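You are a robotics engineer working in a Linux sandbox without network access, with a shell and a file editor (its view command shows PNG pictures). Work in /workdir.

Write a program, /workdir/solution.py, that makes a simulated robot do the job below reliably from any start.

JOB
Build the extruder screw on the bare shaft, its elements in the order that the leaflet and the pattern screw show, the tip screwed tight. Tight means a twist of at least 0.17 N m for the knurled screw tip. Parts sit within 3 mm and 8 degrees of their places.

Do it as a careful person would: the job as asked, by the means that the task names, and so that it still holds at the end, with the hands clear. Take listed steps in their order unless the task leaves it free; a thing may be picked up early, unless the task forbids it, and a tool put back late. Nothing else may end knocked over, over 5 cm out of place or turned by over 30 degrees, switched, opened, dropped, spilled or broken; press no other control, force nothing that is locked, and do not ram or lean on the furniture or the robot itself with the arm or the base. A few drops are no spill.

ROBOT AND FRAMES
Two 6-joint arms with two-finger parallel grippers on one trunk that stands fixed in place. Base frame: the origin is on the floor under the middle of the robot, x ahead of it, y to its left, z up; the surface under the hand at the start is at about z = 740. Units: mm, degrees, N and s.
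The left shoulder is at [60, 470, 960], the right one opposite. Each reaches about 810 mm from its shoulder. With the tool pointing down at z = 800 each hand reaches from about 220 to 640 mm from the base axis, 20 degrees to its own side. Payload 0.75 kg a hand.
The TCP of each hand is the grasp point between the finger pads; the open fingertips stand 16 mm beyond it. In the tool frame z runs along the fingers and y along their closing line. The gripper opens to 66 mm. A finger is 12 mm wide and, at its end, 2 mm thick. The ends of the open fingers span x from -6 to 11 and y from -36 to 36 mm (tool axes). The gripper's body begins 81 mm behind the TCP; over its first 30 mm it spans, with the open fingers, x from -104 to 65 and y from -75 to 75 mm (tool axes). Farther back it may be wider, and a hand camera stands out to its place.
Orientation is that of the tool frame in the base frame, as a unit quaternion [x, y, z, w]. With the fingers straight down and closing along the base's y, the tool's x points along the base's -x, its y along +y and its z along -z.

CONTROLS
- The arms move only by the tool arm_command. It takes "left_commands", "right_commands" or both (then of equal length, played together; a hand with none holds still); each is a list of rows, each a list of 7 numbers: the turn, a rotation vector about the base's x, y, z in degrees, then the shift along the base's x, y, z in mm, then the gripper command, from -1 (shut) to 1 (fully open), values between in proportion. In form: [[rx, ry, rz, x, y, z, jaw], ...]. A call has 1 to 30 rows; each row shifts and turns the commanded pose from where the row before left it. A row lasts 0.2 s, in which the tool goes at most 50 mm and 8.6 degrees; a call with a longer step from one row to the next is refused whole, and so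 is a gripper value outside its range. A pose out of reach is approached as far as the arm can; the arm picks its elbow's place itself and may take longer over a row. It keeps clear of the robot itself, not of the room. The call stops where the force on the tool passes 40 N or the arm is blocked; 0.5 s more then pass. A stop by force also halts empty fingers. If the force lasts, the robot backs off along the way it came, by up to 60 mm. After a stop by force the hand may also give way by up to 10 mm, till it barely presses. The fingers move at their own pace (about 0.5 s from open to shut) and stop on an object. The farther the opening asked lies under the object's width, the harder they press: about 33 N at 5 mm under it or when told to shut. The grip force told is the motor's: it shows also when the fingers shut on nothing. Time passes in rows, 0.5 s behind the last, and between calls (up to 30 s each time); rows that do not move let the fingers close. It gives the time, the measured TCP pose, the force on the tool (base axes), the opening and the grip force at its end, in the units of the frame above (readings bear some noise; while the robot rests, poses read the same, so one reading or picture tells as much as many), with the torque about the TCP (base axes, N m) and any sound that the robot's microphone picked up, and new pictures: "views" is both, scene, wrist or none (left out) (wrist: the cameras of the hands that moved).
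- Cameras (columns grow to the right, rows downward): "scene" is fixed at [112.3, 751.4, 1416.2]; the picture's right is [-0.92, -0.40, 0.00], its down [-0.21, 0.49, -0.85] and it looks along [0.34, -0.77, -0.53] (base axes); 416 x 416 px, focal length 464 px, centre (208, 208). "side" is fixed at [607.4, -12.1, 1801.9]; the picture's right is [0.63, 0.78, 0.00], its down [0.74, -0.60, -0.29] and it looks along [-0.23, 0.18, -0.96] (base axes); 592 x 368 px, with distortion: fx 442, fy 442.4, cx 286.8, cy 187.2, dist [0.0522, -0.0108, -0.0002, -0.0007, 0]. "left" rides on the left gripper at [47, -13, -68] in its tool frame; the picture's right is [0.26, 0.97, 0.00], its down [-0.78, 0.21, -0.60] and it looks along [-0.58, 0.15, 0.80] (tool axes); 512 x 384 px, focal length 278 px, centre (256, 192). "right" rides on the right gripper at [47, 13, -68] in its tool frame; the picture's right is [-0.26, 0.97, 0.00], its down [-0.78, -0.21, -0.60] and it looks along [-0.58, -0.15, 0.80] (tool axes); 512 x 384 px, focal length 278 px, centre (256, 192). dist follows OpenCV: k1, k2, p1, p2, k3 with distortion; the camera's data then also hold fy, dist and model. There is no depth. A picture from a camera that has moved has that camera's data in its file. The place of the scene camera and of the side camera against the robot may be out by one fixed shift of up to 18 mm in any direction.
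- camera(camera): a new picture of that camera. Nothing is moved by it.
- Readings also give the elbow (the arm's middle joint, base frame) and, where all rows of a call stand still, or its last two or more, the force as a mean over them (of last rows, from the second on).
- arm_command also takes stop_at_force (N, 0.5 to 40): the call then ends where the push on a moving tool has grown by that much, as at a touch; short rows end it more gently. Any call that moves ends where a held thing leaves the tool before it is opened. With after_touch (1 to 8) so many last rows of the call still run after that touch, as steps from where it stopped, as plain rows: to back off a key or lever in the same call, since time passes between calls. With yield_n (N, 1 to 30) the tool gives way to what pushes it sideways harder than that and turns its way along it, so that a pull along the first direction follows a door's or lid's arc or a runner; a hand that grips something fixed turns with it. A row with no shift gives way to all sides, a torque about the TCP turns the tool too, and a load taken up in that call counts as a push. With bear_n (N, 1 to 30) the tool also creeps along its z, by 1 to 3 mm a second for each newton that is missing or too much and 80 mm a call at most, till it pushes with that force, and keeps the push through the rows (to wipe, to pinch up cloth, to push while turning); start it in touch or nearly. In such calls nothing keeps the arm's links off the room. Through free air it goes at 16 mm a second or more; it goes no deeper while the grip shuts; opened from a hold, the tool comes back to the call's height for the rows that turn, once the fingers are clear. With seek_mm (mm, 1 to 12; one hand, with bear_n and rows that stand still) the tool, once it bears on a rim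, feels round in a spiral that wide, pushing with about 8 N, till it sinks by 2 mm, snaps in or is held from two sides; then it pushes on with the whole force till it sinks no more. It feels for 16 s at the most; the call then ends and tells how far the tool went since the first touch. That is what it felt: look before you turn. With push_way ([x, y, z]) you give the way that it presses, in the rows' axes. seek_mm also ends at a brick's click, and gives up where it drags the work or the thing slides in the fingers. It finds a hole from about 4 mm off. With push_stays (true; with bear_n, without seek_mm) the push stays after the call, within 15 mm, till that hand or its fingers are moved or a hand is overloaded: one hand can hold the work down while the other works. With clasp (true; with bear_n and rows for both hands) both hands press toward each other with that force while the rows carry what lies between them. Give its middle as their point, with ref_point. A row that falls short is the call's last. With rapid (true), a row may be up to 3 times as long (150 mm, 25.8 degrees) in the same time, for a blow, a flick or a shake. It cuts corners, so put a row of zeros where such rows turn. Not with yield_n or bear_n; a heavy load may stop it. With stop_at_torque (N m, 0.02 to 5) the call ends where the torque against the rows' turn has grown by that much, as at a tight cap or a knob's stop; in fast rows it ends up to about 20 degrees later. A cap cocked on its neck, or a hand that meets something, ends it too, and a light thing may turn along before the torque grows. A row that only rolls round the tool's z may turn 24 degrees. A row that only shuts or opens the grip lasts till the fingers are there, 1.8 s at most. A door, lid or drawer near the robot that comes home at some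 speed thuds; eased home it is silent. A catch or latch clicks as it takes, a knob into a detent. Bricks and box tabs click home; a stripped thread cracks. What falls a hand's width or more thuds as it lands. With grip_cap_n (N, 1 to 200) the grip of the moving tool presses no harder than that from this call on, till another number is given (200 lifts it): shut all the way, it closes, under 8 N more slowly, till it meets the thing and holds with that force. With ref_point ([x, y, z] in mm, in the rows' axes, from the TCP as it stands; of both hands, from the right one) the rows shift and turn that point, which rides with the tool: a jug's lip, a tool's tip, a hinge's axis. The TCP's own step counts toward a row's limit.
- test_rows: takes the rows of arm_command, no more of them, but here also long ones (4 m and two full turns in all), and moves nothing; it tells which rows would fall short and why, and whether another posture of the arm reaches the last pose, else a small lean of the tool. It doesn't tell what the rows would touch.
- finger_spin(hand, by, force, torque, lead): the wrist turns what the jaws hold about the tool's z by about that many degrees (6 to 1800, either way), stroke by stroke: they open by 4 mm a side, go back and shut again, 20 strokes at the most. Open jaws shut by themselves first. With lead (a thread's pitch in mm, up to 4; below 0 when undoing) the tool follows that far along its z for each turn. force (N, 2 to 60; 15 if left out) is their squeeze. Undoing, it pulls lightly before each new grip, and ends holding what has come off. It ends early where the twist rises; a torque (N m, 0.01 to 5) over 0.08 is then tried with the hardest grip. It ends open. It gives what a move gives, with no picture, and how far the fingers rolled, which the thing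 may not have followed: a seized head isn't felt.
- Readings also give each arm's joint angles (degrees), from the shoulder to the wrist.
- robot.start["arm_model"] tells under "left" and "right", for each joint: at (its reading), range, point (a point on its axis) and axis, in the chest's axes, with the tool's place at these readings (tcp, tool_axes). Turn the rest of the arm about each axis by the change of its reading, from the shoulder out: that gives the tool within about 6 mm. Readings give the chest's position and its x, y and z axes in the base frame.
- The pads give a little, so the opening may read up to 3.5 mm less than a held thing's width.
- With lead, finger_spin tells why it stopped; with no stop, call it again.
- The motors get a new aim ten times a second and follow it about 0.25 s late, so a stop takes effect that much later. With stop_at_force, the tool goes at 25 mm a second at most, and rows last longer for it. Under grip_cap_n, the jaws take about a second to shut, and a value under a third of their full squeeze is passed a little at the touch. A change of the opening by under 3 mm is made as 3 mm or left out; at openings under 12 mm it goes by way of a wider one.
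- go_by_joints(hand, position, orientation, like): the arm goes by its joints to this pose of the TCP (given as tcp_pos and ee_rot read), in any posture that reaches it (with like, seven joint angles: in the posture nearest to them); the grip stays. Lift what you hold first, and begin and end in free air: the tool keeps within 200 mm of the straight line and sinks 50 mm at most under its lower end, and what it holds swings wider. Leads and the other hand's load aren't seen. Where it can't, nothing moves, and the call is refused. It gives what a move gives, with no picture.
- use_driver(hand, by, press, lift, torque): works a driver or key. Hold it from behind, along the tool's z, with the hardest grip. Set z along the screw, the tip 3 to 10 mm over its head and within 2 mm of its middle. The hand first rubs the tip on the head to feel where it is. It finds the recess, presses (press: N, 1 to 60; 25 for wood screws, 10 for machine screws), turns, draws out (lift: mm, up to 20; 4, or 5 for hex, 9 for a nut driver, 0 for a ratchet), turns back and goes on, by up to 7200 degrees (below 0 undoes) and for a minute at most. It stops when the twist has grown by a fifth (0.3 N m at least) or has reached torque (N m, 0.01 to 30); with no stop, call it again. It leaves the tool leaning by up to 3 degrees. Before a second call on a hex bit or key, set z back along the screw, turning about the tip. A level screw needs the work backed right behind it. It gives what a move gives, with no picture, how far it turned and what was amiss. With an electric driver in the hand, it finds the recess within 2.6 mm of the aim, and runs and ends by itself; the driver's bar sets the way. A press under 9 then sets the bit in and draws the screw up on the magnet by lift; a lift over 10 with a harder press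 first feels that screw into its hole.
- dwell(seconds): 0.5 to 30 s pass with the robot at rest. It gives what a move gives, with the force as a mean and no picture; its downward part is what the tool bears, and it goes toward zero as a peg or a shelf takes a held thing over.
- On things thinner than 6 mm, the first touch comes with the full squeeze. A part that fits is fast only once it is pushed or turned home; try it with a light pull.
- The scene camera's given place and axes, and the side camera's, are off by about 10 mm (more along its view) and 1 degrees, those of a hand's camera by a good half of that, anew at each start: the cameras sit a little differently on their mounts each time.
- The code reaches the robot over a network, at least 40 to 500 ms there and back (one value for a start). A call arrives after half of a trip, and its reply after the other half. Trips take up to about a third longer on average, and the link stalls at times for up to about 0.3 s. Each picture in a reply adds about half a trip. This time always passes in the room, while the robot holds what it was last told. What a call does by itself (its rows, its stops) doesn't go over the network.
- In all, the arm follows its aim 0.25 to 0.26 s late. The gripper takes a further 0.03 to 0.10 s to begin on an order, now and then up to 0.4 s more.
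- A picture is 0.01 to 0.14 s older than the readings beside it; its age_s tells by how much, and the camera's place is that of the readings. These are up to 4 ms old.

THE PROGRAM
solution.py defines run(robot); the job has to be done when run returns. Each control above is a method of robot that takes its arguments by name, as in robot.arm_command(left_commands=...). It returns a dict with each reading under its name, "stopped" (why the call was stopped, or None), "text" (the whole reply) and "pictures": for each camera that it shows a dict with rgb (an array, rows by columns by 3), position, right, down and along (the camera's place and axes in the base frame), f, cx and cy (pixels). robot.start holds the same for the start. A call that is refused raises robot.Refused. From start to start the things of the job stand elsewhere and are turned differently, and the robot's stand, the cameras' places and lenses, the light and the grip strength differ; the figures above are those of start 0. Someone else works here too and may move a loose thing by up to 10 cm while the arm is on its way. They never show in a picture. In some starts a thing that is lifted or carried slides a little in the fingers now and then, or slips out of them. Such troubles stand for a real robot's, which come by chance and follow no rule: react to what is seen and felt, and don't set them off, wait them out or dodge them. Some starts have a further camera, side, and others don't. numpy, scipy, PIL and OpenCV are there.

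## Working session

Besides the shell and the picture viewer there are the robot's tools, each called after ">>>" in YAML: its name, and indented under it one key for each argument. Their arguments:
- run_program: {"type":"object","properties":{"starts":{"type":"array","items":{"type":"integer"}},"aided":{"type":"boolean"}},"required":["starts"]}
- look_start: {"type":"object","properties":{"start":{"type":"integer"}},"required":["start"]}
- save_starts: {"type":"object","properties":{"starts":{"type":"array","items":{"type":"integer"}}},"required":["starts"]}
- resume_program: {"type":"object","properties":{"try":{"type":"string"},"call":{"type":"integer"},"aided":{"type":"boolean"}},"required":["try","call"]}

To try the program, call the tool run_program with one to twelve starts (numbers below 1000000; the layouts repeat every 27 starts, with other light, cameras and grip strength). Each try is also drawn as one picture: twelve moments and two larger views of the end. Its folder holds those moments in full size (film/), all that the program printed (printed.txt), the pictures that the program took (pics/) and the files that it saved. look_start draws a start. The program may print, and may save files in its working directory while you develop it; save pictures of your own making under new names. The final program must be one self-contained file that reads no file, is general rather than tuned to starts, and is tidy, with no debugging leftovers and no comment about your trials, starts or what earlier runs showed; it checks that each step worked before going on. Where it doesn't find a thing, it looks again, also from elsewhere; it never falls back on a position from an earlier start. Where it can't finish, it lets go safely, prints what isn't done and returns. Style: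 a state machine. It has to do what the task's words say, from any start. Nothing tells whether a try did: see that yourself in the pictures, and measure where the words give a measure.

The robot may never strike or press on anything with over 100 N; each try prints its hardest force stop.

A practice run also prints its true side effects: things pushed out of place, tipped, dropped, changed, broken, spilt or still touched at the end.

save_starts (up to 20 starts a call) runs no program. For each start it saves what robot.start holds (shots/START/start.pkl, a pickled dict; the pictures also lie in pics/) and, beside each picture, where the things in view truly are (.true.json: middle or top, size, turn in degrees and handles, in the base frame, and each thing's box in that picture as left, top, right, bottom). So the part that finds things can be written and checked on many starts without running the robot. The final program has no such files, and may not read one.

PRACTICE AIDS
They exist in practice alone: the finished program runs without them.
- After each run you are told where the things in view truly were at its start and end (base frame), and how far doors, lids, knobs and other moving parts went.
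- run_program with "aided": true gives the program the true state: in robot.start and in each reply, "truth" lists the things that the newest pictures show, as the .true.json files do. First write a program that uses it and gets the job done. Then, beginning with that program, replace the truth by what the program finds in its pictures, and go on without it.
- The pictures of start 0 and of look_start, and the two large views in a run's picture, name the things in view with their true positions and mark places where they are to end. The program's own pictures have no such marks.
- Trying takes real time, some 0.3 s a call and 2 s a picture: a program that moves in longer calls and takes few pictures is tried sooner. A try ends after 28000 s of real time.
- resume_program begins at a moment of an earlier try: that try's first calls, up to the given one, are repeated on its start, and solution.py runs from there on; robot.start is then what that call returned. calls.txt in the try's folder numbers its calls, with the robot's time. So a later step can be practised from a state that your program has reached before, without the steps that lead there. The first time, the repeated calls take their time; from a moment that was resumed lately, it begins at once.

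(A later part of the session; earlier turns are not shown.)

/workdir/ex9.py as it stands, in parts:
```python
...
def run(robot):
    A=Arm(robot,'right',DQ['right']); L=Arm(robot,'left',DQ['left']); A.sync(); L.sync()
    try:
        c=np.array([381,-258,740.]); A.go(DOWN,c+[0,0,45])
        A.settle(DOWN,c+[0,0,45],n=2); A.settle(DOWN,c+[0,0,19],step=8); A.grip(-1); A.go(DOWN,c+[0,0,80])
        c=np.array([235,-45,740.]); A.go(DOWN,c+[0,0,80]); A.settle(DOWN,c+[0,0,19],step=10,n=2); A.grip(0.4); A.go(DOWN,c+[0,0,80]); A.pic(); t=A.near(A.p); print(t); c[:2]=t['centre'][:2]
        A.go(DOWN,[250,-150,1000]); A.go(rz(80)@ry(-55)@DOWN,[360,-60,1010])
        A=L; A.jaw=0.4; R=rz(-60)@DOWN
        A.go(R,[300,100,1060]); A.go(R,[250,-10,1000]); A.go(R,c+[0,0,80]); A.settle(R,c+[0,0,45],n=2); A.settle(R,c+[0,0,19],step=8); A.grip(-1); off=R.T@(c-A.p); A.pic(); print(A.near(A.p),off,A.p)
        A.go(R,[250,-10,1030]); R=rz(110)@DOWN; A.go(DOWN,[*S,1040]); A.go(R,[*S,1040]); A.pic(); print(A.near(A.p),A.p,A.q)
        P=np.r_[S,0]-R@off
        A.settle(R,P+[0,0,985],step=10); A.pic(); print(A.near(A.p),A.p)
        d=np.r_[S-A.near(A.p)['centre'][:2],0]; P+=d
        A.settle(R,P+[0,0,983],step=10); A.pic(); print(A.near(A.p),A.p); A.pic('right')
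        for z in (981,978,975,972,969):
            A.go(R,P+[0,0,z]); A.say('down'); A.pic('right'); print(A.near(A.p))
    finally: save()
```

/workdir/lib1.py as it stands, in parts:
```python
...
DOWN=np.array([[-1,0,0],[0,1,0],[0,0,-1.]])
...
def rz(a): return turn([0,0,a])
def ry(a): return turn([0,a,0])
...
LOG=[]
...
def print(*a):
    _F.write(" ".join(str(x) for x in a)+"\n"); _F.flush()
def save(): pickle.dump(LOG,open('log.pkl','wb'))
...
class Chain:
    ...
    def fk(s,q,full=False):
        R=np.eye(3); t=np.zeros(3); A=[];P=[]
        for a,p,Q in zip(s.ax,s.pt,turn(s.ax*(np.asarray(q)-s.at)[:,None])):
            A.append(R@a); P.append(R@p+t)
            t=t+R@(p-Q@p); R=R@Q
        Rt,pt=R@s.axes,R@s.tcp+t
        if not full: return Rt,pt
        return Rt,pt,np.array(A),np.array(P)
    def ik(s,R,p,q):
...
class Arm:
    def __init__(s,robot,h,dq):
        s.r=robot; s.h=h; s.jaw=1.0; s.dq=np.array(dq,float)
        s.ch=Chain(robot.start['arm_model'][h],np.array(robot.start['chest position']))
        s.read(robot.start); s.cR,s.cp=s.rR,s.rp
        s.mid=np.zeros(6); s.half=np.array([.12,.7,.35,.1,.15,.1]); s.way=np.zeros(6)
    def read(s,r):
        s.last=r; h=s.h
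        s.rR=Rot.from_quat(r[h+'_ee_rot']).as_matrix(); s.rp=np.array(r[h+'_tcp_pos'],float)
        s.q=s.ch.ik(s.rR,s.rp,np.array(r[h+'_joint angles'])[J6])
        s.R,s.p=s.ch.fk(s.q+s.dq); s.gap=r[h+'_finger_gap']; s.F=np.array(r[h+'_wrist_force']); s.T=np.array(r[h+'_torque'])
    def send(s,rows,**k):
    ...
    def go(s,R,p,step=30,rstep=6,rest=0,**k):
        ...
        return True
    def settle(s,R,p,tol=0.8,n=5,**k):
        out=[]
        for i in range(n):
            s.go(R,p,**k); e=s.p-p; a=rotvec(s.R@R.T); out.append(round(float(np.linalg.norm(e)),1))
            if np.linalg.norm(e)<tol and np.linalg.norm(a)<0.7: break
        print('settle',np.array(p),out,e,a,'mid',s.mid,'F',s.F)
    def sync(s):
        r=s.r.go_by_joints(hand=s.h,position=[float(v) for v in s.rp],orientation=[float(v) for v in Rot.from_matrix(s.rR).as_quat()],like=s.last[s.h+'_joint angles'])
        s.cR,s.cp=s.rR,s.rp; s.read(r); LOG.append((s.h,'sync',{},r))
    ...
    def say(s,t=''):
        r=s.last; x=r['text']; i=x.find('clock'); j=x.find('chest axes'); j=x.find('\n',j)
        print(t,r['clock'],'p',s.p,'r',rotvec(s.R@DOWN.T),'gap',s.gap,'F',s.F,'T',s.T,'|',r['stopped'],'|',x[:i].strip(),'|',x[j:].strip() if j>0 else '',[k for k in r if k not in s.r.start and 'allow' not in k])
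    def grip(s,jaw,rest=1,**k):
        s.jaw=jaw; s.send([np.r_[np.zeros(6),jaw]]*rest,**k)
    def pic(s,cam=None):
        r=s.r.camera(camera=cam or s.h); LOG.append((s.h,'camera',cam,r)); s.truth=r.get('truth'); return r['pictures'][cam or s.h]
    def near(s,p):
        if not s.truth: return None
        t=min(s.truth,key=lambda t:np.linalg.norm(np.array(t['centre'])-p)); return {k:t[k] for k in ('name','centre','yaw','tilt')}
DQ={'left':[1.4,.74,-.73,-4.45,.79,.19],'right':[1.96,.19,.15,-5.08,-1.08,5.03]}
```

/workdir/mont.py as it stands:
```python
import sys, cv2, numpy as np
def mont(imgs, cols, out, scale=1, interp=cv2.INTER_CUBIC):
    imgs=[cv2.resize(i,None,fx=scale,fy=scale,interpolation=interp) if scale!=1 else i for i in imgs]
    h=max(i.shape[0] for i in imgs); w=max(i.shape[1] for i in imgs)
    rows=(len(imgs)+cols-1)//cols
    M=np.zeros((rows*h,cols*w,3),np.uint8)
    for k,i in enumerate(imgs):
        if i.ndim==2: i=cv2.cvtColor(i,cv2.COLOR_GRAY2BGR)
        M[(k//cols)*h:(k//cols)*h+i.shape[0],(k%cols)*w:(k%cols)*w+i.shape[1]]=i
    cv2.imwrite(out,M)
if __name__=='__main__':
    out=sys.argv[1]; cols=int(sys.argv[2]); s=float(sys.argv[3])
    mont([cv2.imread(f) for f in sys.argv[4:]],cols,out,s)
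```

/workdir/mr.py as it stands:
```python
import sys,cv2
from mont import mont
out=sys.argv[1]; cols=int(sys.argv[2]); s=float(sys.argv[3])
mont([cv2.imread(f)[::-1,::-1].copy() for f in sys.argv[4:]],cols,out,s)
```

View /workdir/tmp/a.png

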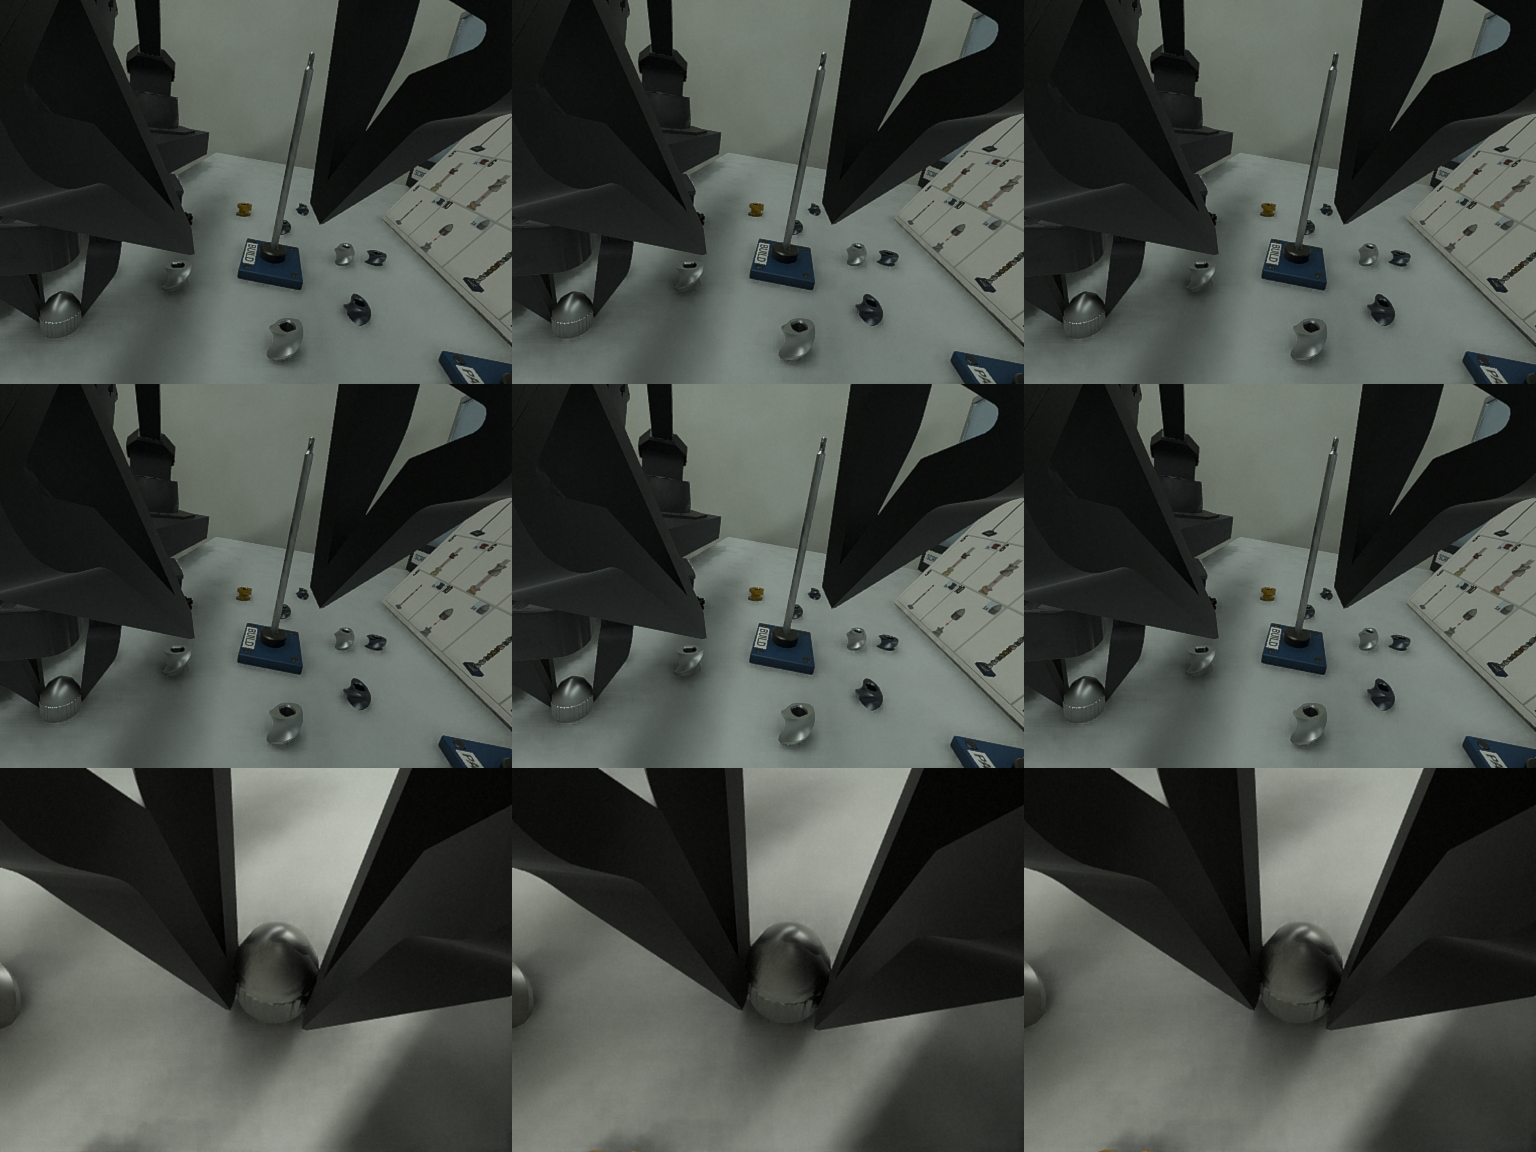

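```bash
cd /workdir
python3 - <<'EOF'
s=open('/workdir/lib1.py').read()
s=s.replace("s.cR,s.cp=s.rR,s.rp\n        elif","s.cR,s.cp=s.rR,s.rp\n            if 'limit' in r['text'] or 'out of reach' in r['text']: raise RuntimeError('stop')\n        elif")
open('/workdir/lib1.py','w').write(s)
s=open('/workdir/ex9.py').read()
s=s.replace("A.go(DOWN,[250,-150,1000]); A.go(rz(80)@ry(-55)@DOWN,[360,-60,1010])","A.go(DOWN,[250,-150,1000]); A.go(DOWN,[300,-450,1050]); B=A")
s=s.replace("P=np.r_[S,0]-R@off","P=np.r_[S,0]-R@off; B.go(rz(80)@ry(-55)@DOWN,[340,-200,1040]); B.go(rz(80)@ry(-55)@DOWN,[370,-50,1010])")
open('/workdir/ex9.py','w').write(s)
EOF
cat lib1.py ex9.py > solution.py
```

```text
(no output)
```

>>> resume_program:
  try: "011_start0"
  call: 70
  aided: true

```text
start 0: the program ran to its end; ended at 143 s after 48 calls; force stops 0; side effects: es tip is still touched; picture: runs/014_start0/film.png
truly, at the start (base frame, mm): feed element middle [485.0, 143.0, 752.0], turned -129.0 degrees; feed element middle [300.0, 29.0, 752.0], turned 28.0 degrees; metering element middle [443.0, 315.0, 748.0], turned -72.0 degrees; kneading block middle [337.0, 249.0, 750.0], turned 27.0 degrees; kneading block middle [227.0, 26.0, 750.0], turned 66.0 degrees; reverse element middle [366.0, -90.0, 746.0], turned 53.0 degrees; feed element middle [403.0, -23.0, 752.0], turned -144.0 degrees; metering element middle [404.0, 208.0, 748.0], turned -106.0 degrees; toothed mixer middle [258.0, 171.0, 747.0], turned 8.0 degrees; metering element middle [476.0, 37.0, 748.0], turned 91.0 degrees; metering element middle [533.0, 159.0, 748.0], turned -173.0 degrees; knurled screw tip middle [474.0, -197.0, 752.0], turned -162.0 degrees
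truly, at the end (base frame, mm): feed element middle [485.0, 143.0, 752.0], turned -129.0 degrees; feed element middle [300.0, 29.0, 752.0], turned 28.0 degrees; metering element middle [443.0, 315.0, 748.0], turned -72.0 degrees; kneading block middle [337.0, 249.0, 750.0], turned 27.0 degrees; kneading block middle [227.0, 26.0, 750.0], turned 66.0 degrees; reverse element middle [366.0, -90.0, 746.0], turned 53.0 degrees; feed element middle [403.0, -23.0, 752.0], turned -144.0 degrees; metering element middle [404.0, 208.0, 748.0], turned -106.0 degrees; toothed mixer middle [258.0, 171.0, 747.0], turned 8.0 degrees; metering element middle [476.0, 37.0, 748.0], turned 91.0 degrees; metering element middle [533.0, 159.0, 748.0], turned -173.0 degrees; knurled screw tip middle [390.0, 100.0, 986.0], turned -176.0 degrees; leaflet middle [716.0, 162.0, 873.0], turned -89.0 degrees
```

```bash
cd /workdir && cut -c1-230 runs/014_start0/out.txt | tail -18; tail -2 runs/014_start0/calls.txt; python3 mr.py tmp/a.png 3 1 $(ls runs/014_start0/pics/*right.png | tail -5) $(ls runs/014_start0/pics/*left.png | tail -1)
```

```text
settle [240. -42. 785.] [0.4] [0.35 0.01 0.01] [-0.39 -0.33 -0.21] mid [ 0.04  0.92  0.68 -0.24 -0.21 -0.07] F [ 0.2 -3.   3.3]
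settle [240. -42. 759.] [1.2, 2.2, 1.5, 4.0, 1.7] [-0.71  1.52 -0.32] [ 0.36  0.36 -0.26] mid [ 0.02  1.29  0.82 -0.19  0.13  0.24] F [ 1.  -1.6 -5.1]
{'name': 'knurled screw tip', 'centre': [241.0, -41.0, 755.0], 'yaw': 14.0, 'tilt': 1} [-0.08 -0.21 20.28] [240.14 -41.82 760.28]
{'name': 'knurled screw tip', 'centre': [393.0, 96.0, 1032.0], 'yaw': -176.0, 'tilt': 1} [ 389.86  100.08 1038.86] [ 46.84  28.86  52.05   4.51  98.42 157.78]
settle [ 389.83   99.85 1005.28] [1.2, 0.2] [ 0.22  0.07 -0.09] [-0.03  0.07  0.36] mid [-0.12  1.38  0.16 -0.12  0.4  -0.05] F [ 11.3 -11.3   3. ]
{'name': 'knurled screw tip', 'centre': [393.0, 96.0, 998.0], 'yaw': -176.0, 'tilt': 1} [ 390.05   99.92 1005.18]
settle [ 386.83  103.85 1003.28] [0.3] [-0.05 -0.19  0.29] [-0.22 -0.2  -0.07] mid [-0.12  1.15  0.47 -0.12  0.02 -0.11] F [ 10.6 -10.9   2.8]
{'name': 'knurled screw tip', 'centre': [389.0, 100.0, 996.0], 'yaw': -176.0, 'tilt': 0} [ 386.78  103.66 1003.56]
down 138.9 p [ 386.59  104.07 1002.67] r [ -0.34   0.08 109.91] gap 22.6 F [ 1.9 -0.5  2.3] T [ 0.05 -0.08 -0.03] | None |  |  []
{'name': 'knurled screw tip', 'centre': [389.0, 100.0, 995.0], 'yaw': -176.0, 'tilt': 0}
down 139.9 p [387.64 103.07 998.45] r [ -0.2    0.08 109.87] gap 22.6 F [ 1.5 -1.1  2.9] T [ 0.22  0.07 -0.04] | None |  |  []
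{'name': 'knurled screw tip', 'centre': [390.0, 99.0, 991.0], 'yaw': -176.0, 'tilt': 0}
down 140.9 p [386.95 103.68 996.85] r [  0.04   0.08 110.43] gap 22.6 F [ 8.6 -8.1  3.2] T [ 0.16  0.16 -0.05] | None |  |  []
{'name': 'knurled screw tip', 'centre': [389.0, 99.0, 989.0], 'yaw': -176.0, 'tilt': 1}
down 141.8 p [387.56 104.26 993.5 ] r [ -0.49  -0.05 110.34] gap 22.6 F [ 11.6 -10.5   4.7] T [0.06 0.37 0.03] | None |  |  []
{'name': 'knurled screw tip', 'centre': [390.0, 100.0, 986.0], 'yaw': -176.0, 'tilt': 0}
down 142.8 p [387.75 104.27 993.27] r [ -0.59   0.09 109.85] gap 22.6 F [ 0.2  0.2 10. ] T [0.3  0.02 0.02] | None |  |  []
{'name': 'knurled screw tip', 'centre': [390.0, 100.0, 986.0], 'yaw': -176.0, 'tilt': 0}
117 142.8 s arm_command
118 142.9 s camera
```

View /workdir/tmp/a.png

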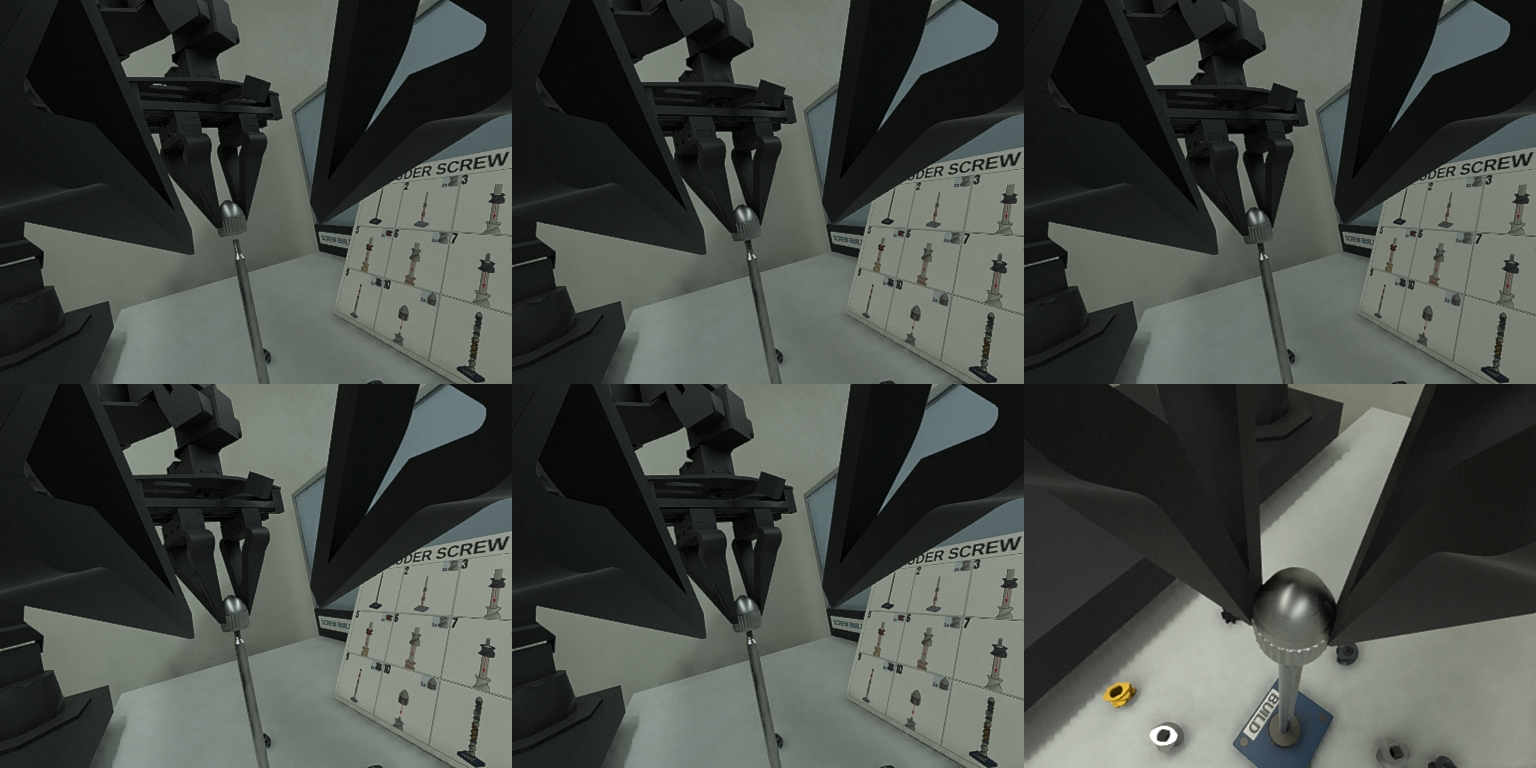

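```bash
cd /workdir && cat > ex10.py <<'EOF'
S=np.array([390,100.])
def run(robot):
    A=Arm(robot,'left',DQ['left']); A.jaw=-1; A.mid=np.array([-.1,1.1,.45,-.1,0,-.1])
    try:
        A.cR,A.cp=A.ch.fk(A.q-A.mid); A.cp=A.cp-[0,0,2]
        off=A.R.T@(np.r_[S,A.p[2]]-A.p); z=A.p[2]; R0=A.R
        A.grip(0); A.pic('right'); A.say('open'); print(A.near(A.p))
        for k in range(8):
            A.grip(-1); A.say('shut'); z=A.p[2]-2
            for a in range(30,271,30):
                R=rz(-a)@R0; A.go(R,np.r_[S,z-a/360]-R@off,rstep=8)
                if a%90==0 or k>4: A.say(f'turn {a}')
                if abs(A.T[2])>0.35: break
            A.grip(0); A.pic('right'); print('==',A.near(A.p))
            if a<270: break
            z=A.p[2]+1
            for a in range(240,-1,-80):
                R=rz(-a)@R0; A.go(R,np.r_[S,z]-R@off,rstep=8)
            A.settle(R,np.r_[S,z]-R@off,n=2)
    finally: save()
EOF
cat lib1.py ex10.py > solution.py
```

```text
(no output)
```

>>> resume_program:
  try: "014_start0"
  call: 117
  aided: true

```text
start 0: the program crashed; ended at 215 s after 51 calls; force stops 1, the hardest at 48 N; side effects: es tip is still touched; picture: runs/015_start0/film.png
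truly, at the start (base frame, mm): feed element middle [485.0, 143.0, 752.0], turned -129.0 degrees; feed element middle [300.0, 29.0, 752.0], turned 28.0 degrees; metering element middle [443.0, 315.0, 748.0], turned -72.0 degrees; kneading block middle [337.0, 249.0, 750.0], turned 27.0 degrees; kneading block middle [227.0, 26.0, 750.0], turned 66.0 degrees; reverse element middle [366.0, -90.0, 746.0], turned 53.0 degrees; feed element middle [403.0, -23.0, 752.0], turned -144.0 degrees; metering element middle [404.0, 208.0, 748.0], turned -106.0 degrees; toothed mixer middle [258.0, 171.0, 747.0], turned 8.0 degrees; metering element middle [476.0, 37.0, 748.0], turned 91.0 degrees; metering element middle [533.0, 159.0, 748.0], turned -173.0 degrees; knurled screw tip middle [474.0, -197.0, 752.0], turned -162.0 degrees
truly, at the end (base frame, mm): feed element middle [485.0, 143.0, 752.0], turned -129.0 degrees; feed element middle [300.0, 29.0, 752.0], turned 28.0 degrees; metering element middle [443.0, 315.0, 748.0], turned -72.0 degrees; kneading block middle [337.0, 249.0, 750.0], turned 27.0 degrees; kneading block middle [227.0, 26.0, 750.0], turned 66.0 degrees; reverse element middle [366.0, -90.0, 746.0], turned 53.0 degrees; feed element middle [403.0, -23.0, 752.0], turned -144.0 degrees; metering element middle [404.0, 208.0, 748.0], turned -106.0 degrees; toothed mixer middle [258.0, 171.0, 747.0], turned 8.0 degrees; metering element middle [476.0, 37.0, 748.0], turned 91.0 degrees; metering element middle [533.0, 159.0, 748.0], turned -173.0 degrees; knurled screw tip middle [390.0, 100.0, 983.0], turned -105.0 degrees; leaflet middle [716.0, 162.0, 873.0], turned -89.0 degrees
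Traceback (most recent call last):
  File "solution.py", line 127, in run
    R=rz(-a)@R0; A.go(R,np.r_[S,z]-R@off,rstep=8)
                 ~~~~^^^^^^^^^^^^^^^^^^^^^^^^^^^^
  File "solution.py", line 78, in go
    r=s.send(rows[i:i+30],**k)
  File "solution.py", line 57, in send
    if 'limit' in r['text'] or 'out of reach' in r['text']: raise RuntimeError('stop')
                                                            ^^^^^^^^^^^^^^^^^^^^^^^^^^
RuntimeError: stop
```

```bash
cd /workdir && cut -c1-190 runs/015_start0/out.txt | sed 's/| None.*//' 
```

```text
open 143.8 p [386.72 104.22 985.25] r [  0.76  -0.06 109.57] gap 32.5 F [-0.3  0.3  1.9] T [ 0.04 -0.05  0.03] 
{'name': 'knurled screw tip', 'centre': [390.0, 100.0, 986.0], 'yaw': -176.0, 'tilt': 0}
shut 144.9 p [387.51 104.62 985.05] r [  0.76  -0.07 109.63] gap 22.2 F [ 3.  -1.3  5.8] T [ 0.27  0.05 -0.03] 
turn 90 149.5 p [392.59 102.53 984.06] r [-0.92 -0.4  19.52] gap 22.2 F [-7.1  6.9 15.8] T [ 0.44  0.18 -0.02] 
turn 180 153.8 p [391.31  95.5  979.96] r [ -1.04   0.8  -69.58] gap 22.0 F [-12.2  12.2  13. ] T [ 0.12 -0.04  0.07] 
turn 270 158.0 p [383.69  98.49 979.9 ] r [  -1.39    2.69 -160.19] gap 22.0 F [-3.5  3.1  9.9] T [0.35 0.23 0.11] 
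== {'name': 'knurled screw tip', 'centre': [390.0, 100.0, 985.0], 'yaw': -88.0, 'tilt': 0}
settle [387.46 104.27 980.79] [2.8, 0.6] [ 0.44 -0.11 -0.32] [-0.08 -0.09  0.22] mid [ 0.22  2.5   0.88  0.05  0.04 -0.37] F [ 11.  -10.6   1.9]
shut 171.6 p [387.39 103.86 980.44] r [ -0.74   0.24 110.14] gap 23.0 F [ 6.9 -7.6  0.3] T [0.18 0.16 0.02] 
turn 90 175.8 p [391.89 102.32 979.6 ] r [-0.81 -0.52 19.45] gap 23.0 F [-11.8  11.5   1.8] T [-0.06 -0.11  0.03] 
turn 180 180.0 p [391.69  94.57 978.74] r [ -1.17   0.3  -69.37] gap 22.0 F [-18.2  18.3   8.8] T [0.03 0.   0.09] 
turn 270 184.6 p [382.91  98.07 978.41] r [  -0.89    2.02 -160.04] gap 22.0 F [-14.   11.6  11.5] T [0.16 0.27 0.26] 
== {'name': 'knurled screw tip', 'centre': [390.0, 100.0, 985.0], 'yaw': 129.0, 'tilt': 0}
!! stopped in row 11 (left hand): the arm was blocked (hand on something outside); the commanded pose is now the measured one []
settle [387.46 104.27 978.22] [0.8] [-0.24  0.7   0.28] [0.15 0.03 0.05] mid [ 0.08  3.07 -4.47 -0.07  4.89  0.42] F [ 10.4 -10.4   1.4]
shut 197.7 p [387.02 105.36 977.81] r [ -0.6   -0.03 110.1 ] gap 22.4 F [ 8.6 -8.8  0.5] T [ 0.03  0.21 -0.03] 
turn 90 201.9 p [393.24 102.83 977.34] r [-1.05 -0.4  20.  ] gap 22.3 F [-12.5  11.5   3.9] T [ 0.   -0.19 -0.01] 
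turn 180 206.1 p [391.31  95.69 975.99] r [ -0.92   0.7  -70.21] gap 22.0 F [-17.4  16.1   9. ] T [-0.01 -0.08  0.1 ] 
turn 270 210.4 p [383.78  98.59 975.58] r [  -1.07    2.03 -160.08] gap 22.0 F [-9.5  8.5 13.7] T [0.38 0.4  0.17] 
== {'name': 'knurled screw tip', 'centre': [390.0, 100.0, 984.0], 'yaw': -23.0, 'tilt': 0}
!! stopped in row 9 (left hand): the force on the tool passed its limit at 48 N (the readings are from after the stop); the commanded pose is now the measured one []
```

```bash
cd /workdir
cat > ex10.py <<'EOF'
S=np.array([390,100.])
def run(robot):
    A=Arm(robot,'left',DQ['left']); A.jaw=-1; A.mid=np.array([-.1,1.1,.45,-.1,0,-.1])
    def spin(**k):
        r=robot.finger_spin(hand='left',**k); A.read(r); LOG.append(('left','spin',k,r)); A.say('spin'); A.pic('right'); print('==',A.near(A.p),A.q)
    try:
        A.grip(0.3); A.sync(); A.go(DOWN,[388,102,992]); A.settle(DOWN,[388,102,986]); A.pic()
        for i in range(3):
            spin(by=720,lead=1,torque=0.2)
        for t in (0.2,0.3,0.5,0.8,1.5):
            spin(by=360,lead=1,torque=t)
        A.sync(); A.grip(-1)
        for i in range(12): A.send([[0,0,3,0,0,0,-1]]); A.say('undo')
        A.pic('right'); print('==',A.near(A.p),A.q)
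    finally: save()
EOF
cat lib1.py ex10.py > solution.py
```

```text
(no output)
```

>>> resume_program:
  try: "014_start0"
  call: 117
  aided: true

```text
start 0: the program ran to its end; ended at 631 s after 40 calls; force stops 0; side effects: es tip is still touched; picture: runs/016_start0/film.png
truly, at the start (base frame, mm): feed element middle [485.0, 143.0, 752.0], turned -129.0 degrees; feed element middle [300.0, 29.0, 752.0], turned 28.0 degrees; metering element middle [443.0, 315.0, 748.0], turned -72.0 degrees; kneading block middle [337.0, 249.0, 750.0], turned 27.0 degrees; kneading block middle [227.0, 26.0, 750.0], turned 66.0 degrees; reverse element middle [366.0, -90.0, 746.0], turned 53.0 degrees; feed element middle [403.0, -23.0, 752.0], turned -144.0 degrees; metering element middle [404.0, 208.0, 748.0], turned -106.0 degrees; toothed mixer middle [258.0, 171.0, 747.0], turned 8.0 degrees; metering element middle [476.0, 37.0, 748.0], turned 91.0 degrees; metering element middle [533.0, 159.0, 748.0], turned -173.0 degrees; knurled screw tip middle [474.0, -197.0, 752.0], turned -162.0 degrees
truly, at the end (base frame, mm): feed element middle [485.0, 143.0, 752.0], turned -129.0 degrees; feed element middle [300.0, 29.0, 752.0], turned 28.0 degrees; metering element middle [443.0, 315.0, 748.0], turned -72.0 degrees; kneading block middle [337.0, 249.0, 750.0], turned 27.0 degrees; kneading block middle [227.0, 26.0, 750.0], turned 66.0 degrees; reverse element middle [366.0, -90.0, 746.0], turned 53.0 degrees; feed element middle [403.0, -23.0, 752.0], turned -144.0 degrees; metering element middle [404.0, 208.0, 748.0], turned -106.0 degrees; toothed mixer middle [258.0, 171.0, 747.0], turned 8.0 degrees; metering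 element middle [476.0, 37.0, 748.0], turned 91.0 degrees; metering element middle [533.0, 159.0, 748.0], turned -173.0 degrees; knurled screw tip middle [390.0, 100.0, 981.0], turned -67.0 degrees; leaflet middle [716.0, 162.0, 873.0], turned -89.0 degrees
```

```bash
cd /workdir && cut -c1-520 runs/016_start0/out.txt 
```

```text
settle [388 102 986] [1.5, 2.6, 1.4, 2.0, 1.4] [-0.7   0.17  1.23] [-0.08  0.01  0.09] mid [-0.09  1.07  0.53 -0.21 -0.09  0.01] F [-7.3  8.8 -3.6]
spin 201.2 p [387.75 101.3  981.51] r [  1.06  -0.64 161.22] gap 23.0 F [-4.1  5.2  0.7] T [-0.07 -0.08  0.07] | the arm has no room for the strokes |  | fingers rolled: 323.0
strokes: 6
stopped: the arm has no room for the strokes ['fingers rolled', 'strokes']
== {'name': 'knurled screw tip', 'centre': [390.0, 100.0, 985.0], 'yaw': -135.0, 'tilt': 0} [  46.9    28.03   64.43    4.54   87.55 -150.72]
spin 246.4 p [387.3  101.77 980.44] r [  1.03  -1.1  143.75] gap 22.9 F [0.3 0.  0. ] T [-0.05  0.04  0.04] | the arm has no room for the strokes |  | fingers rolled: 217.0
strokes: 6
stopped: the arm has no room for the strokes ['fingers rolled', 'strokes']
== {'name': 'knurled screw tip', 'centre': [390.0, 100.0, 985.0], 'yaw': 7.0, 'tilt': 0} [  47.08   28.08   64.56    4.12   87.61 -167.99]
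spin 308.1 p [388.73 100.97 975.19] r [  0.85  -1.19 165.54] gap 36.3 F [ 4.6 -4.8  2. ] T [0.17 0.13 0.  ] | None |  | fingers rolled: 534.0
strokes: 7 ['left_mean force', 'right_mean force', 'fingers rolled', 'strokes']
== {'name': 'knurled screw tip', 'centre': [390.0, 100.0, 983.0], 'yaw': -159.0, 'tilt': 0} [  46.98   28.41   65.      4.19   86.72 -146.29]
spin 387.0 p [386.46  99.53 968.38] r [  0.55  -1.61 167.52] gap 66.0 F [ 2.3 -2.4  2.7] T [0.1  0.18 0.  ] | None |  | fingers rolled: 311.0
strokes: 5 ['left_mean force', 'right_mean force', 'fingers rolled', 'strokes']
== {'name': 'knurled screw tip', 'centre': [390.0, 100.0, 982.0], 'yaw': -117.0, 'tilt': 0} [  47.42   28.45   66.24    3.87   85.48 -143.84]
spin 461.9 p [385.83  96.15 963.44] r [  0.3   -1.43 135.4 ] gap 66.0 F [-2.5  2.7 -0.4] T [-0.07 -0.21  0.01] | None |  | fingers rolled: 165.0
strokes: 5 ['left_mean force', 'right_mean force', 'fingers rolled', 'strokes']
== {'name': 'knurled screw tip', 'centre': [390.0, 100.0, 982.0], 'yaw': 86.0, 'tilt': 0} [  47.87   28.8    66.6     3.55   84.46 -175.48]
spin 530.7 p [385.65  96.16 958.92] r [  1.17  -2.32 135.04] gap 66.0 F [-3.8  4.6 -1. ] T [-0.02 -0.14  0.02] | None |  | fingers rolled: 137.0
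strokes: 4 ['left_mean force', 'right_mean force', 'fingers rolled', 'strokes']
== {'name': 'knurled screw tip', 'centre': [390.0, 100.0, 982.0], 'yaw': -48.0, 'tilt': 0} [  48.01   29.61   66.13    3.23   85.04 -175.67]
spin 593.3 p [389.    98.81 957.96] r [  1.28  -2.76 158.09] gap 65.9 F [-2.9  3.1 -0.2] T [0.15 0.11 0.02] | None |  | fingers rolled: 40.0
strokes: 3 ['left_mean force', 'right_mean force', 'fingers rolled', 'strokes']
== {'name': 'knurled screw tip', 'centre': [390.0, 100.0, 981.0], 'yaw': -93.0, 'tilt': 0} [  47.43   29.92   65.81    3.43   85.36 -153.21]
spin 618.8 p [389.78 100.7  959.45] r [  1.8   -3.65 145.39] gap 18.9 F [ 2.4 -3.5 -1.6] T [0.11 0.13 0.01] | the arm has no room for the strokes |  | fingers rolled: 3.0
strokes: 3
stopped: the arm has no room for the strokes ['fingers rolled', 'strokes']
== {'name': 'knurled screw tip', 'centre': [390.0, 100.0, 981.0], 'yaw': -95.0, 'tilt': 0} [  47.48   30.21   65.05    2.8    86.48 -165.81]
undo 621.4 p [389.98 100.79 959.26] r [  1.55  -3.64 147.77] gap 18.5 F [ 2.1 -1.8  9.6] T [ 0.16  0.18 -0.05] | None |  |  []
undo 622.2 p [390.08 100.79 959.25] r [  1.56  -3.78 151.09] gap 18.5 F [ 2.8 -2.3  9.9] T [ 0.21  0.16 -0.06] | None |  |  []
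undo 623.1 p [390.18 100.77 959.17] r [  0.97  -3.6  153.9 ] gap 18.5 F [ 0.8 -2.3 11. ] T [-0.04 -0.08 -0.05] | None |  |  []
undo 623.9 p [390.16 100.9  959.2 ] r [  1.17  -3.42 157.05] gap 18.4 F [ 2.  -1.6 10.5] T [ 0.07  0.01 -0.05] | None |  |  []
undo 624.9 p [390.26 100.88 959.11] r [  0.87  -3.39 159.96] gap 18.4 F [ 5.4 -5.1 12.5] T [ 0.24  0.1  -0.07] | None |  |  []
undo 625.7 p [390.27 100.97 959.12] r [  0.59  -3.35 162.72] gap 18.4 F [ 3.6 -3.1 11.5] T [ 0.15  0.11 -0.09] | None |  |  []
undo 626.5 p [390.16 101.07 958.91] r [  0.26  -3.14 166.17] gap 18.1 F [-1.7  2.   7.6] T [-0.15 -0.14 -0.03] | None |  |  []
undo 627.3 p [390.15 101.08 958.86] r [  0.31  -2.93 168.93] gap 18.1 F [-0.9  1.5  7.8] T [ 0.07 -0.24 -0.05] | None |  |  []
undo 628.3 p [389.84 101.18 958.03] r [  0.18  -2.71 171.78] gap 17.6 F [ 1.1 -0.5  7.3] T [ 0.02 -0.13 -0.06] | None |  |  []
undo 629.1 p [389.85 101.18 958.15] r [  0.03  -2.82 174.88] gap 17.6 F [-2.3  2.4  5. ] T [ 0.14  0.09 -0.05] | None |  |  []
undo 629.9 p [389.94 101.17 957.95] r [ -0.11  -2.76 177.74] gap 17.6 F [ 3.4 -3.1 12.4] T [ 0.26  0.1  -0.05] | None |  |  []
undo 630.8 p [389.95 101.27 957.97] r [   0.26    2.84 -179.24] gap 17.6 F [ 5.2 -3.2 11.9] T [ 0.2   0.11 -0.05] | None |  |  []
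== {'name': 'knurled screw tip', 'centre': [390.0, 100.0, 981.0], 'yaw': -67.0, 'tilt': 0} [  47.3    29.11   67.15    3.09   84.17 -130.67]
```

```bash
cd /workdir
python3 - <<'EOF'
s=open('/workdir/lib1.py').read()
s=s.replace("    def settle(s","""    def path(s,poses,learn=True,**k):
        q=s.q.copy() if getattr(s,'goal',None) is None else s.goal; aims=[]; way=s.way.copy()
        for R,p in poses:
            q2=s.ch.ik(R,p,q+s.dq)-s.dq
            way=np.where(np.abs(q2-q)>0.02,np.sign(q2-q),way); q=q2
            aims.append(q-s.mid+way*s.half)
        rows=s.rows(aims)
        for i in range(0,len(rows),30):
            r=s.send(rows[i:i+30],**k)
            if r['stopped']: s.goal=None; return False
        s.way=way; s.goal=None if learn else q
        if learn: s.mid=s.q-s.aim+way*s.half
        return True
    def settle(s""")
open('/workdir/lib1.py','w').write(s)
EOF
cat > ex10.py <<'EOF'
S=np.array([388,101.])
def run(robot):
    A=Arm(robot,'left',DQ['left']); A.jaw=-1; A.mid=np.array([-.1,1.1,.45,-.1,0,-.1])
    try:
        A.grip(0.4); A.sync(); z=988.
        def pose(a): return rz(a)@DOWN,np.r_[S,z]
        for k in range(10):
            A.goal=None; A.settle(*pose(110),n=3); A.grip(-1); A.say('shut'); a=110; out=[]
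            for i in range(9):
                A.path([pose(a-7.5*j) for j in range(1,5)],learn=False); a-=30; out.append(A.T[2])
                if A.T[2]>0.12: break
            print(np.array(out)); A.say('end')
            if A.T[2]>0.12: break
            A.grip(0.4); A.pic('right'); print('==',A.near(A.p)); z-=0.7
            A.path([pose(b) for b in np.arange(a+7.5,111,7.5)])
        A.pic('right'); print('==',A.near(A.p))
        for i in range(16):
            a-=3; A.path([pose(a)],learn=False); A.say('t'); A.pic('right'); print('==',A.near(A.p))
    finally: save()
EOF
cat lib1.py ex10.py > solution.py
```

```text
(no output)
```

>>> resume_program:
  try: "014_start0"
  call: 117
  aided: true

```text
start 0: the program ran to its end; ended at 373 s after 174 calls; force stops 0; side effects: es tip is still touched; picture: runs/017_start0/film.png
truly, at the start (base frame, mm): feed element middle [485.0, 143.0, 752.0], turned -129.0 degrees; feed element middle [300.0, 29.0, 752.0], turned 28.0 degrees; metering element middle [443.0, 315.0, 748.0], turned -72.0 degrees; kneading block middle [337.0, 249.0, 750.0], turned 27.0 degrees; kneading block middle [227.0, 26.0, 750.0], turned 66.0 degrees; reverse element middle [366.0, -90.0, 746.0], turned 53.0 degrees; feed element middle [403.0, -23.0, 752.0], turned -144.0 degrees; metering element middle [404.0, 208.0, 748.0], turned -106.0 degrees; toothed mixer middle [258.0, 171.0, 747.0], turned 8.0 degrees; metering element middle [476.0, 37.0, 748.0], turned 91.0 degrees; metering element middle [533.0, 159.0, 748.0], turned -173.0 degrees; knurled screw tip middle [474.0, -197.0, 752.0], turned -162.0 degrees
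truly, at the end (base frame, mm): feed element middle [485.0, 143.0, 752.0], turned -129.0 degrees; feed element middle [300.0, 29.0, 752.0], turned 28.0 degrees; metering element middle [443.0, 315.0, 748.0], turned -72.0 degrees; kneading block middle [337.0, 249.0, 750.0], turned 27.0 degrees; kneading block middle [227.0, 26.0, 750.0], turned 66.0 degrees; reverse element middle [366.0, -90.0, 746.0], turned 53.0 degrees; feed element middle [403.0, -23.0, 752.0], turned -144.0 degrees; metering element middle [404.0, 208.0, 748.0], turned -106.0 degrees; toothed mixer middle [258.0, 171.0, 747.0], turned 8.0 degrees; metering element middle [476.0, 37.0, 748.0], turned 91.0 degrees; metering element middle [533.0, 159.0, 748.0], turned -173.0 degrees; knurled screw tip middle [390.0, 100.0, 980.0], turned -166.0 degrees; leaflet middle [716.0, 162.0, 873.0], turned -89.0 degrees
```

```bash
cd /workdir && cut -c1-220 runs/017_start0/out.txt | sed "s/| None |  |  \[\]//; s/{'name': 'knurled screw tip', //" | grep -v settle
```

```text
shut 148.0 p [389.04 100.24 986.9 ] r [ -0.07   0.08 109.91] gap 22.0 F [ 0.1 -1.5  5.6] T [-0.09  0.1   0.  ] | None |  |  ['left_mean force', 'right_mean force']
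[0.06 0.06 0.05 0.07 0.1  0.07 0.05 0.07 0.06]
end 160.9 p [389.28 101.53 986.7 ] r [   0.34    0.09 -159.46] gap 22.0 F [ 7.  -7.1 -6.4] T [-0.08  0.02  0.06] 
== 'centre': [390.0, 100.0, 985.0], 'yaw': -85.0, 'tilt': 0}
shut 172.4 p [388.76 101.16 987.63] r [  0.18  -0.05 110.18] gap 22.9 F [-5.3  5.6 -0.5] T [-0.11 -0.25  0.02] | None |  |  ['left_mean force', 'right_mean force']
[ 0.07  0.01 -0.04  0.03  0.02  0.    0.02  0.02  0.05]
end 185.6 p [388.97 101.13 986.95] r [   0.32   -0.38 -159.84] gap 22.9 F [ 6.8 -6.6 -0.8] T [-0.03  0.02  0.05] 
== 'centre': [390.0, 100.0, 985.0], 'yaw': 6.0, 'tilt': 0}
shut 198.7 p [388.66 101.25 987.59] r [ -0.34   0.22 110.14] gap 22.2 F [ 10.1 -11.4   0.2] T [ 0.19  0.04 -0.02] | None |  |  ['left_mean force', 'right_mean force']
[0.   0.05 0.03 0.01 0.08 0.06 0.02 0.06 0.07]
end 211.4 p [388.48 101.05 986.87] r [   0.02    0.25 -159.45] gap 22.1 F [-2.   2.   0.4] T [-0.04 -0.09  0.07] 
== 'centre': [390.0, 100.0, 984.0], 'yaw': 96.0, 'tilt': 0}
shut 224.5 p [388.95 100.35 988.3 ] r [ -0.08   0.09 110.02] gap 23.0 F [-0.5  1.7  3.6] T [0.2  0.17 0.  ] | None |  |  ['left_mean force', 'right_mean force']
[ 0.02  0.05  0.03  0.03  0.04  0.02  0.04  0.01 -0.01]
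end 237.6 p [389.14 101.45 987.85] r [   0.14   -1.02 -159.72] gap 23.0 F [ 9.7 -9.3  0.6] T [ 0.26  0.31 -0.01] 
== 'centre': [390.0, 100.0, 983.0], 'yaw': -173.0, 'tilt': 0}
shut 250.7 p [388.36 102.28 985.08] r [  0.08   0.22 109.96] gap 22.4 F [ 10.5 -11.8   0.1] T [ 0.21  0.05 -0.01] | None |  |  ['left_mean force', 'right_mean force']
[0.04 0.01 0.07 0.05 0.07 0.04 0.09 0.02 0.06]
end 263.3 p [387.95 100.77 984.1 ] r [  -0.31    0.1  -159.49] gap 22.2 F [ 0.3 -1.4 -0.6] T [-0.02  0.05  0.06] 
== 'centre': [390.0, 100.0, 982.0], 'yaw': -84.0, 'tilt': 0}
shut 276.9 p [388.67 101.66 983.28] r [  0.44  -0.33 110.29] gap 22.9 F [-9.7 10.6  0.4] T [-0.23 -0.18  0.03] | None |  |  ['left_mean force', 'right_mean force']
[ 0.01  0.05  0.01  0.04  0.03  0.02 -0.01  0.09  0.04]
end 289.5 p [387.76 100.85 982.83] r [   0.02   -0.07 -159.53] gap 22.9 F [ 7.  -7.5 -0.2] T [0.06 0.2  0.04] 
== 'centre': [390.0, 100.0, 982.0], 'yaw': 8.0, 'tilt': 0}
shut 301.0 p [388.76 100.93 983.37] r [ -0.21  -0.18 109.84] gap 22.2 F [-5.8  5.8  0.6] T [-0.16 -0.06  0.01] | None |  |  ['left_mean force', 'right_mean force']
[ 0.01  0.08  0.01  0.04  0.05  0.01  0.03  0.04 -0.01]
end 313.7 p [389.03 101.18 982.8 ] r [  -0.47    0.43 -159.48] gap 22.1 F [-7.6  7.7  0.9] T [-0.03 -0.14 -0.01] 
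== 'centre': [390.0, 100.0, 981.0], 'yaw': 96.0, 'tilt': 0}
shut 327.4 p [389.12  99.42 985.38] r [ -0.62   0.23 110.11] gap 22.9 F [-6.1  6.2 -0.4] T [-0.23 -0.16  0.02] | None |  |  ['left_mean force', 'right_mean force']
[-0.01  0.02  0.03  0.02  0.03  0.04  0.05  0.04  0.09]
end 340.3 p [391.31 102.35 984.38] r [   0.17   -0.73 -158.47] gap 22.2 F [ 3.9 -3.  -0.4] T [0.04 0.04 0.09] 
== 'centre': [390.0, 100.0, 980.0], 'yaw': -164.0, 'tilt': 0}
shut 353.5 p [388.37 101.86 983.14] r [  0.07  -0.05 109.85] gap 22.9 F [-3.   3.6  0. ] T [-0.09 -0.26  0.05] | None |  |  ['left_mean force', 'right_mean force']
[0.   0.12 0.16]
end 357.7 p [378.12  97.01 982.32] r [ 0.5   0.98 20.03] gap 17.8 F [-7.9  4.9  3.9] T [-0.11 -0.14  0.16] 
== 'centre': [390.0, 100.0, 980.0], 'yaw': -176.0, 'tilt': 0}
t 358.6 p [371.75  95.07 980.32] r [ 0.94  1.86 16.2 ] gap 0.0 F [-2.4 -2.   4. ] T [-0.58 -0.73  0.07] 
== 'centre': [390.0, 100.0, 980.0], 'yaw': -166.0, 'tilt': 0}
!! stopped in row 1 (left hand): the held thing left the tool; the commanded pose is now the measured one []
t 359.7 p [371.06  94.67 980.23] r [ 0.94  1.85 16.09] gap 0.0 F [-2.5  2.9 -1.4] T [-0.2  -0.09 -0.03] | stopped in row 1 (left hand): the held thing left the tool; the commanded pose is now the measured one |  | stoppe
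== 'centre': [390.0, 100.0, 980.0], 'yaw': -166.0, 'tilt': 0}
t 360.8 p [373.99  91.07 985.49] r [-0.29  1.    9.97] gap 0.0 F [-10.5   4.4  -1.9] T [-0.04 -0.08  0.19] 
== 'centre': [390.0, 100.0, 980.0], 'yaw': -166.0, 'tilt': 0}
t 361.7 p [373.6   91.38 985.59] r [-0.2   1.08  6.99] gap 0.0 F [-16.   11.3  -5.6] T [-0.16 -0.2   0.2 ] 
== 'centre': [390.0, 100.0, 980.0], 'yaw': -166.0, 'tilt': 0}
t 362.6 p [373.41  91.48 986.09] r [-0.12  1.17  4.01] gap 0.0 F [-15.8  11.1  -5.1] T [-0.16 -0.22  0.18] 
== 'centre': [390.0, 100.0, 980.0], 'yaw': -166.0, 'tilt': 0}
t 363.6 p [373.3   91.59 986.18] r [-0.17  1.25  1.26] gap 0.0 F [-8.   1.5  2.7] T [ 0.08 -0.03  0.21] 
== 'centre': [390.0, 100.0, 980.0], 'yaw': -166.0, 'tilt': 0}
t 364.5 p [373.11  91.7  986.18] r [-0.1   1.33 -1.37] gap 0.0 F [-8.1  1.7  4.9] T [-0.02 -0.08  0.29] 
== 'centre': [390.0, 100.0, 980.0], 'yaw': -166.0, 'tilt': 0}
t 365.5 p [372.81  91.91 986.16] r [-0.15  1.42 -4.12] gap 0.0 F [-12.9   8.9   0.5] T [-0.11 -0.2   0.32] 
== 'centre': [390.0, 100.0, 980.0], 'yaw': -166.0, 'tilt': 0}
t 366.5 p [372.51  92.02 986.35] r [-0.19  1.53 -7.34] gap 0.0 F [-13.7   8.3   0.2] T [-0.11 -0.23  0.27] 
== 'centre': [390.0, 100.0, 980.0], 'yaw': -166.0, 'tilt': 0}
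t 367.4 p [373.57  90.28 987.32] r [ -0.68   1.09 -11.37] gap 0.0 F [-6.1  2.3 -3.2] T [ 0.34 -0.05 -0.04] 
== 'centre': [390.0, 100.0, 980.0], 'yaw': -166.0, 'tilt': 0}
t 368.4 p [377.31  89.33 989.47] r [ -1.3    0.42 -14.6 ] gap 0.0 F [-7.4  2.6 -1.4] T [0.11 0.15 0.  ] 
== 'centre': [390.0, 100.0, 980.0], 'yaw': -166.0, 'tilt': 0}
t 369.3 p [378.66  89.13 989.9 ] r [ -1.69   0.31 -17.61] gap 0.0 F [-5.9  1.1 -1.9] T [ 0.08 -0.06 -0.01] 
== 'centre': [390.0, 100.0, 980.0], 'yaw': -166.0, 'tilt': 0}
t 370.3 p [379.16  89.32 990.02] r [ -1.64   0.18 -20.4 ] gap 0.0 F [-8.2  3.2 -3.1] T [-0.06  0.06  0.05] 
== 'centre': [390.0, 100.0, 980.0], 'yaw': -166.0, 'tilt': 0}
t 371.3 p [379.57  89.83 990.62] r [ -1.71   0.06 -23.44] gap 0.0 F [-9.3  5.4 -3.7] T [-0.15 -0.2   0.05] 
== 'centre': [390.0, 100.0, 980.0], 'yaw': -166.0, 'tilt': 0}
t 372.2 p [379.86  90.03 990.8 ] r [ -1.77   0.06 -26.61] gap 0.0 F [-9.2  5.  -3.2] T [-0.15 -0.24  0.04] 
== 'centre': [390.0, 100.0, 980.0], 'yaw': -166.0, 'tilt': 0}
t 373.2 p [380.35  90.14 991.08] r [ -1.84   0.06 -29.56] gap 0.0 F [-6.1  2.6 -2. ] T [-0.05 -0.14  0.02] 
== 'centre': [390.0, 100.0, 980.0], 'yaw': -166.0, 'tilt': 0}
```

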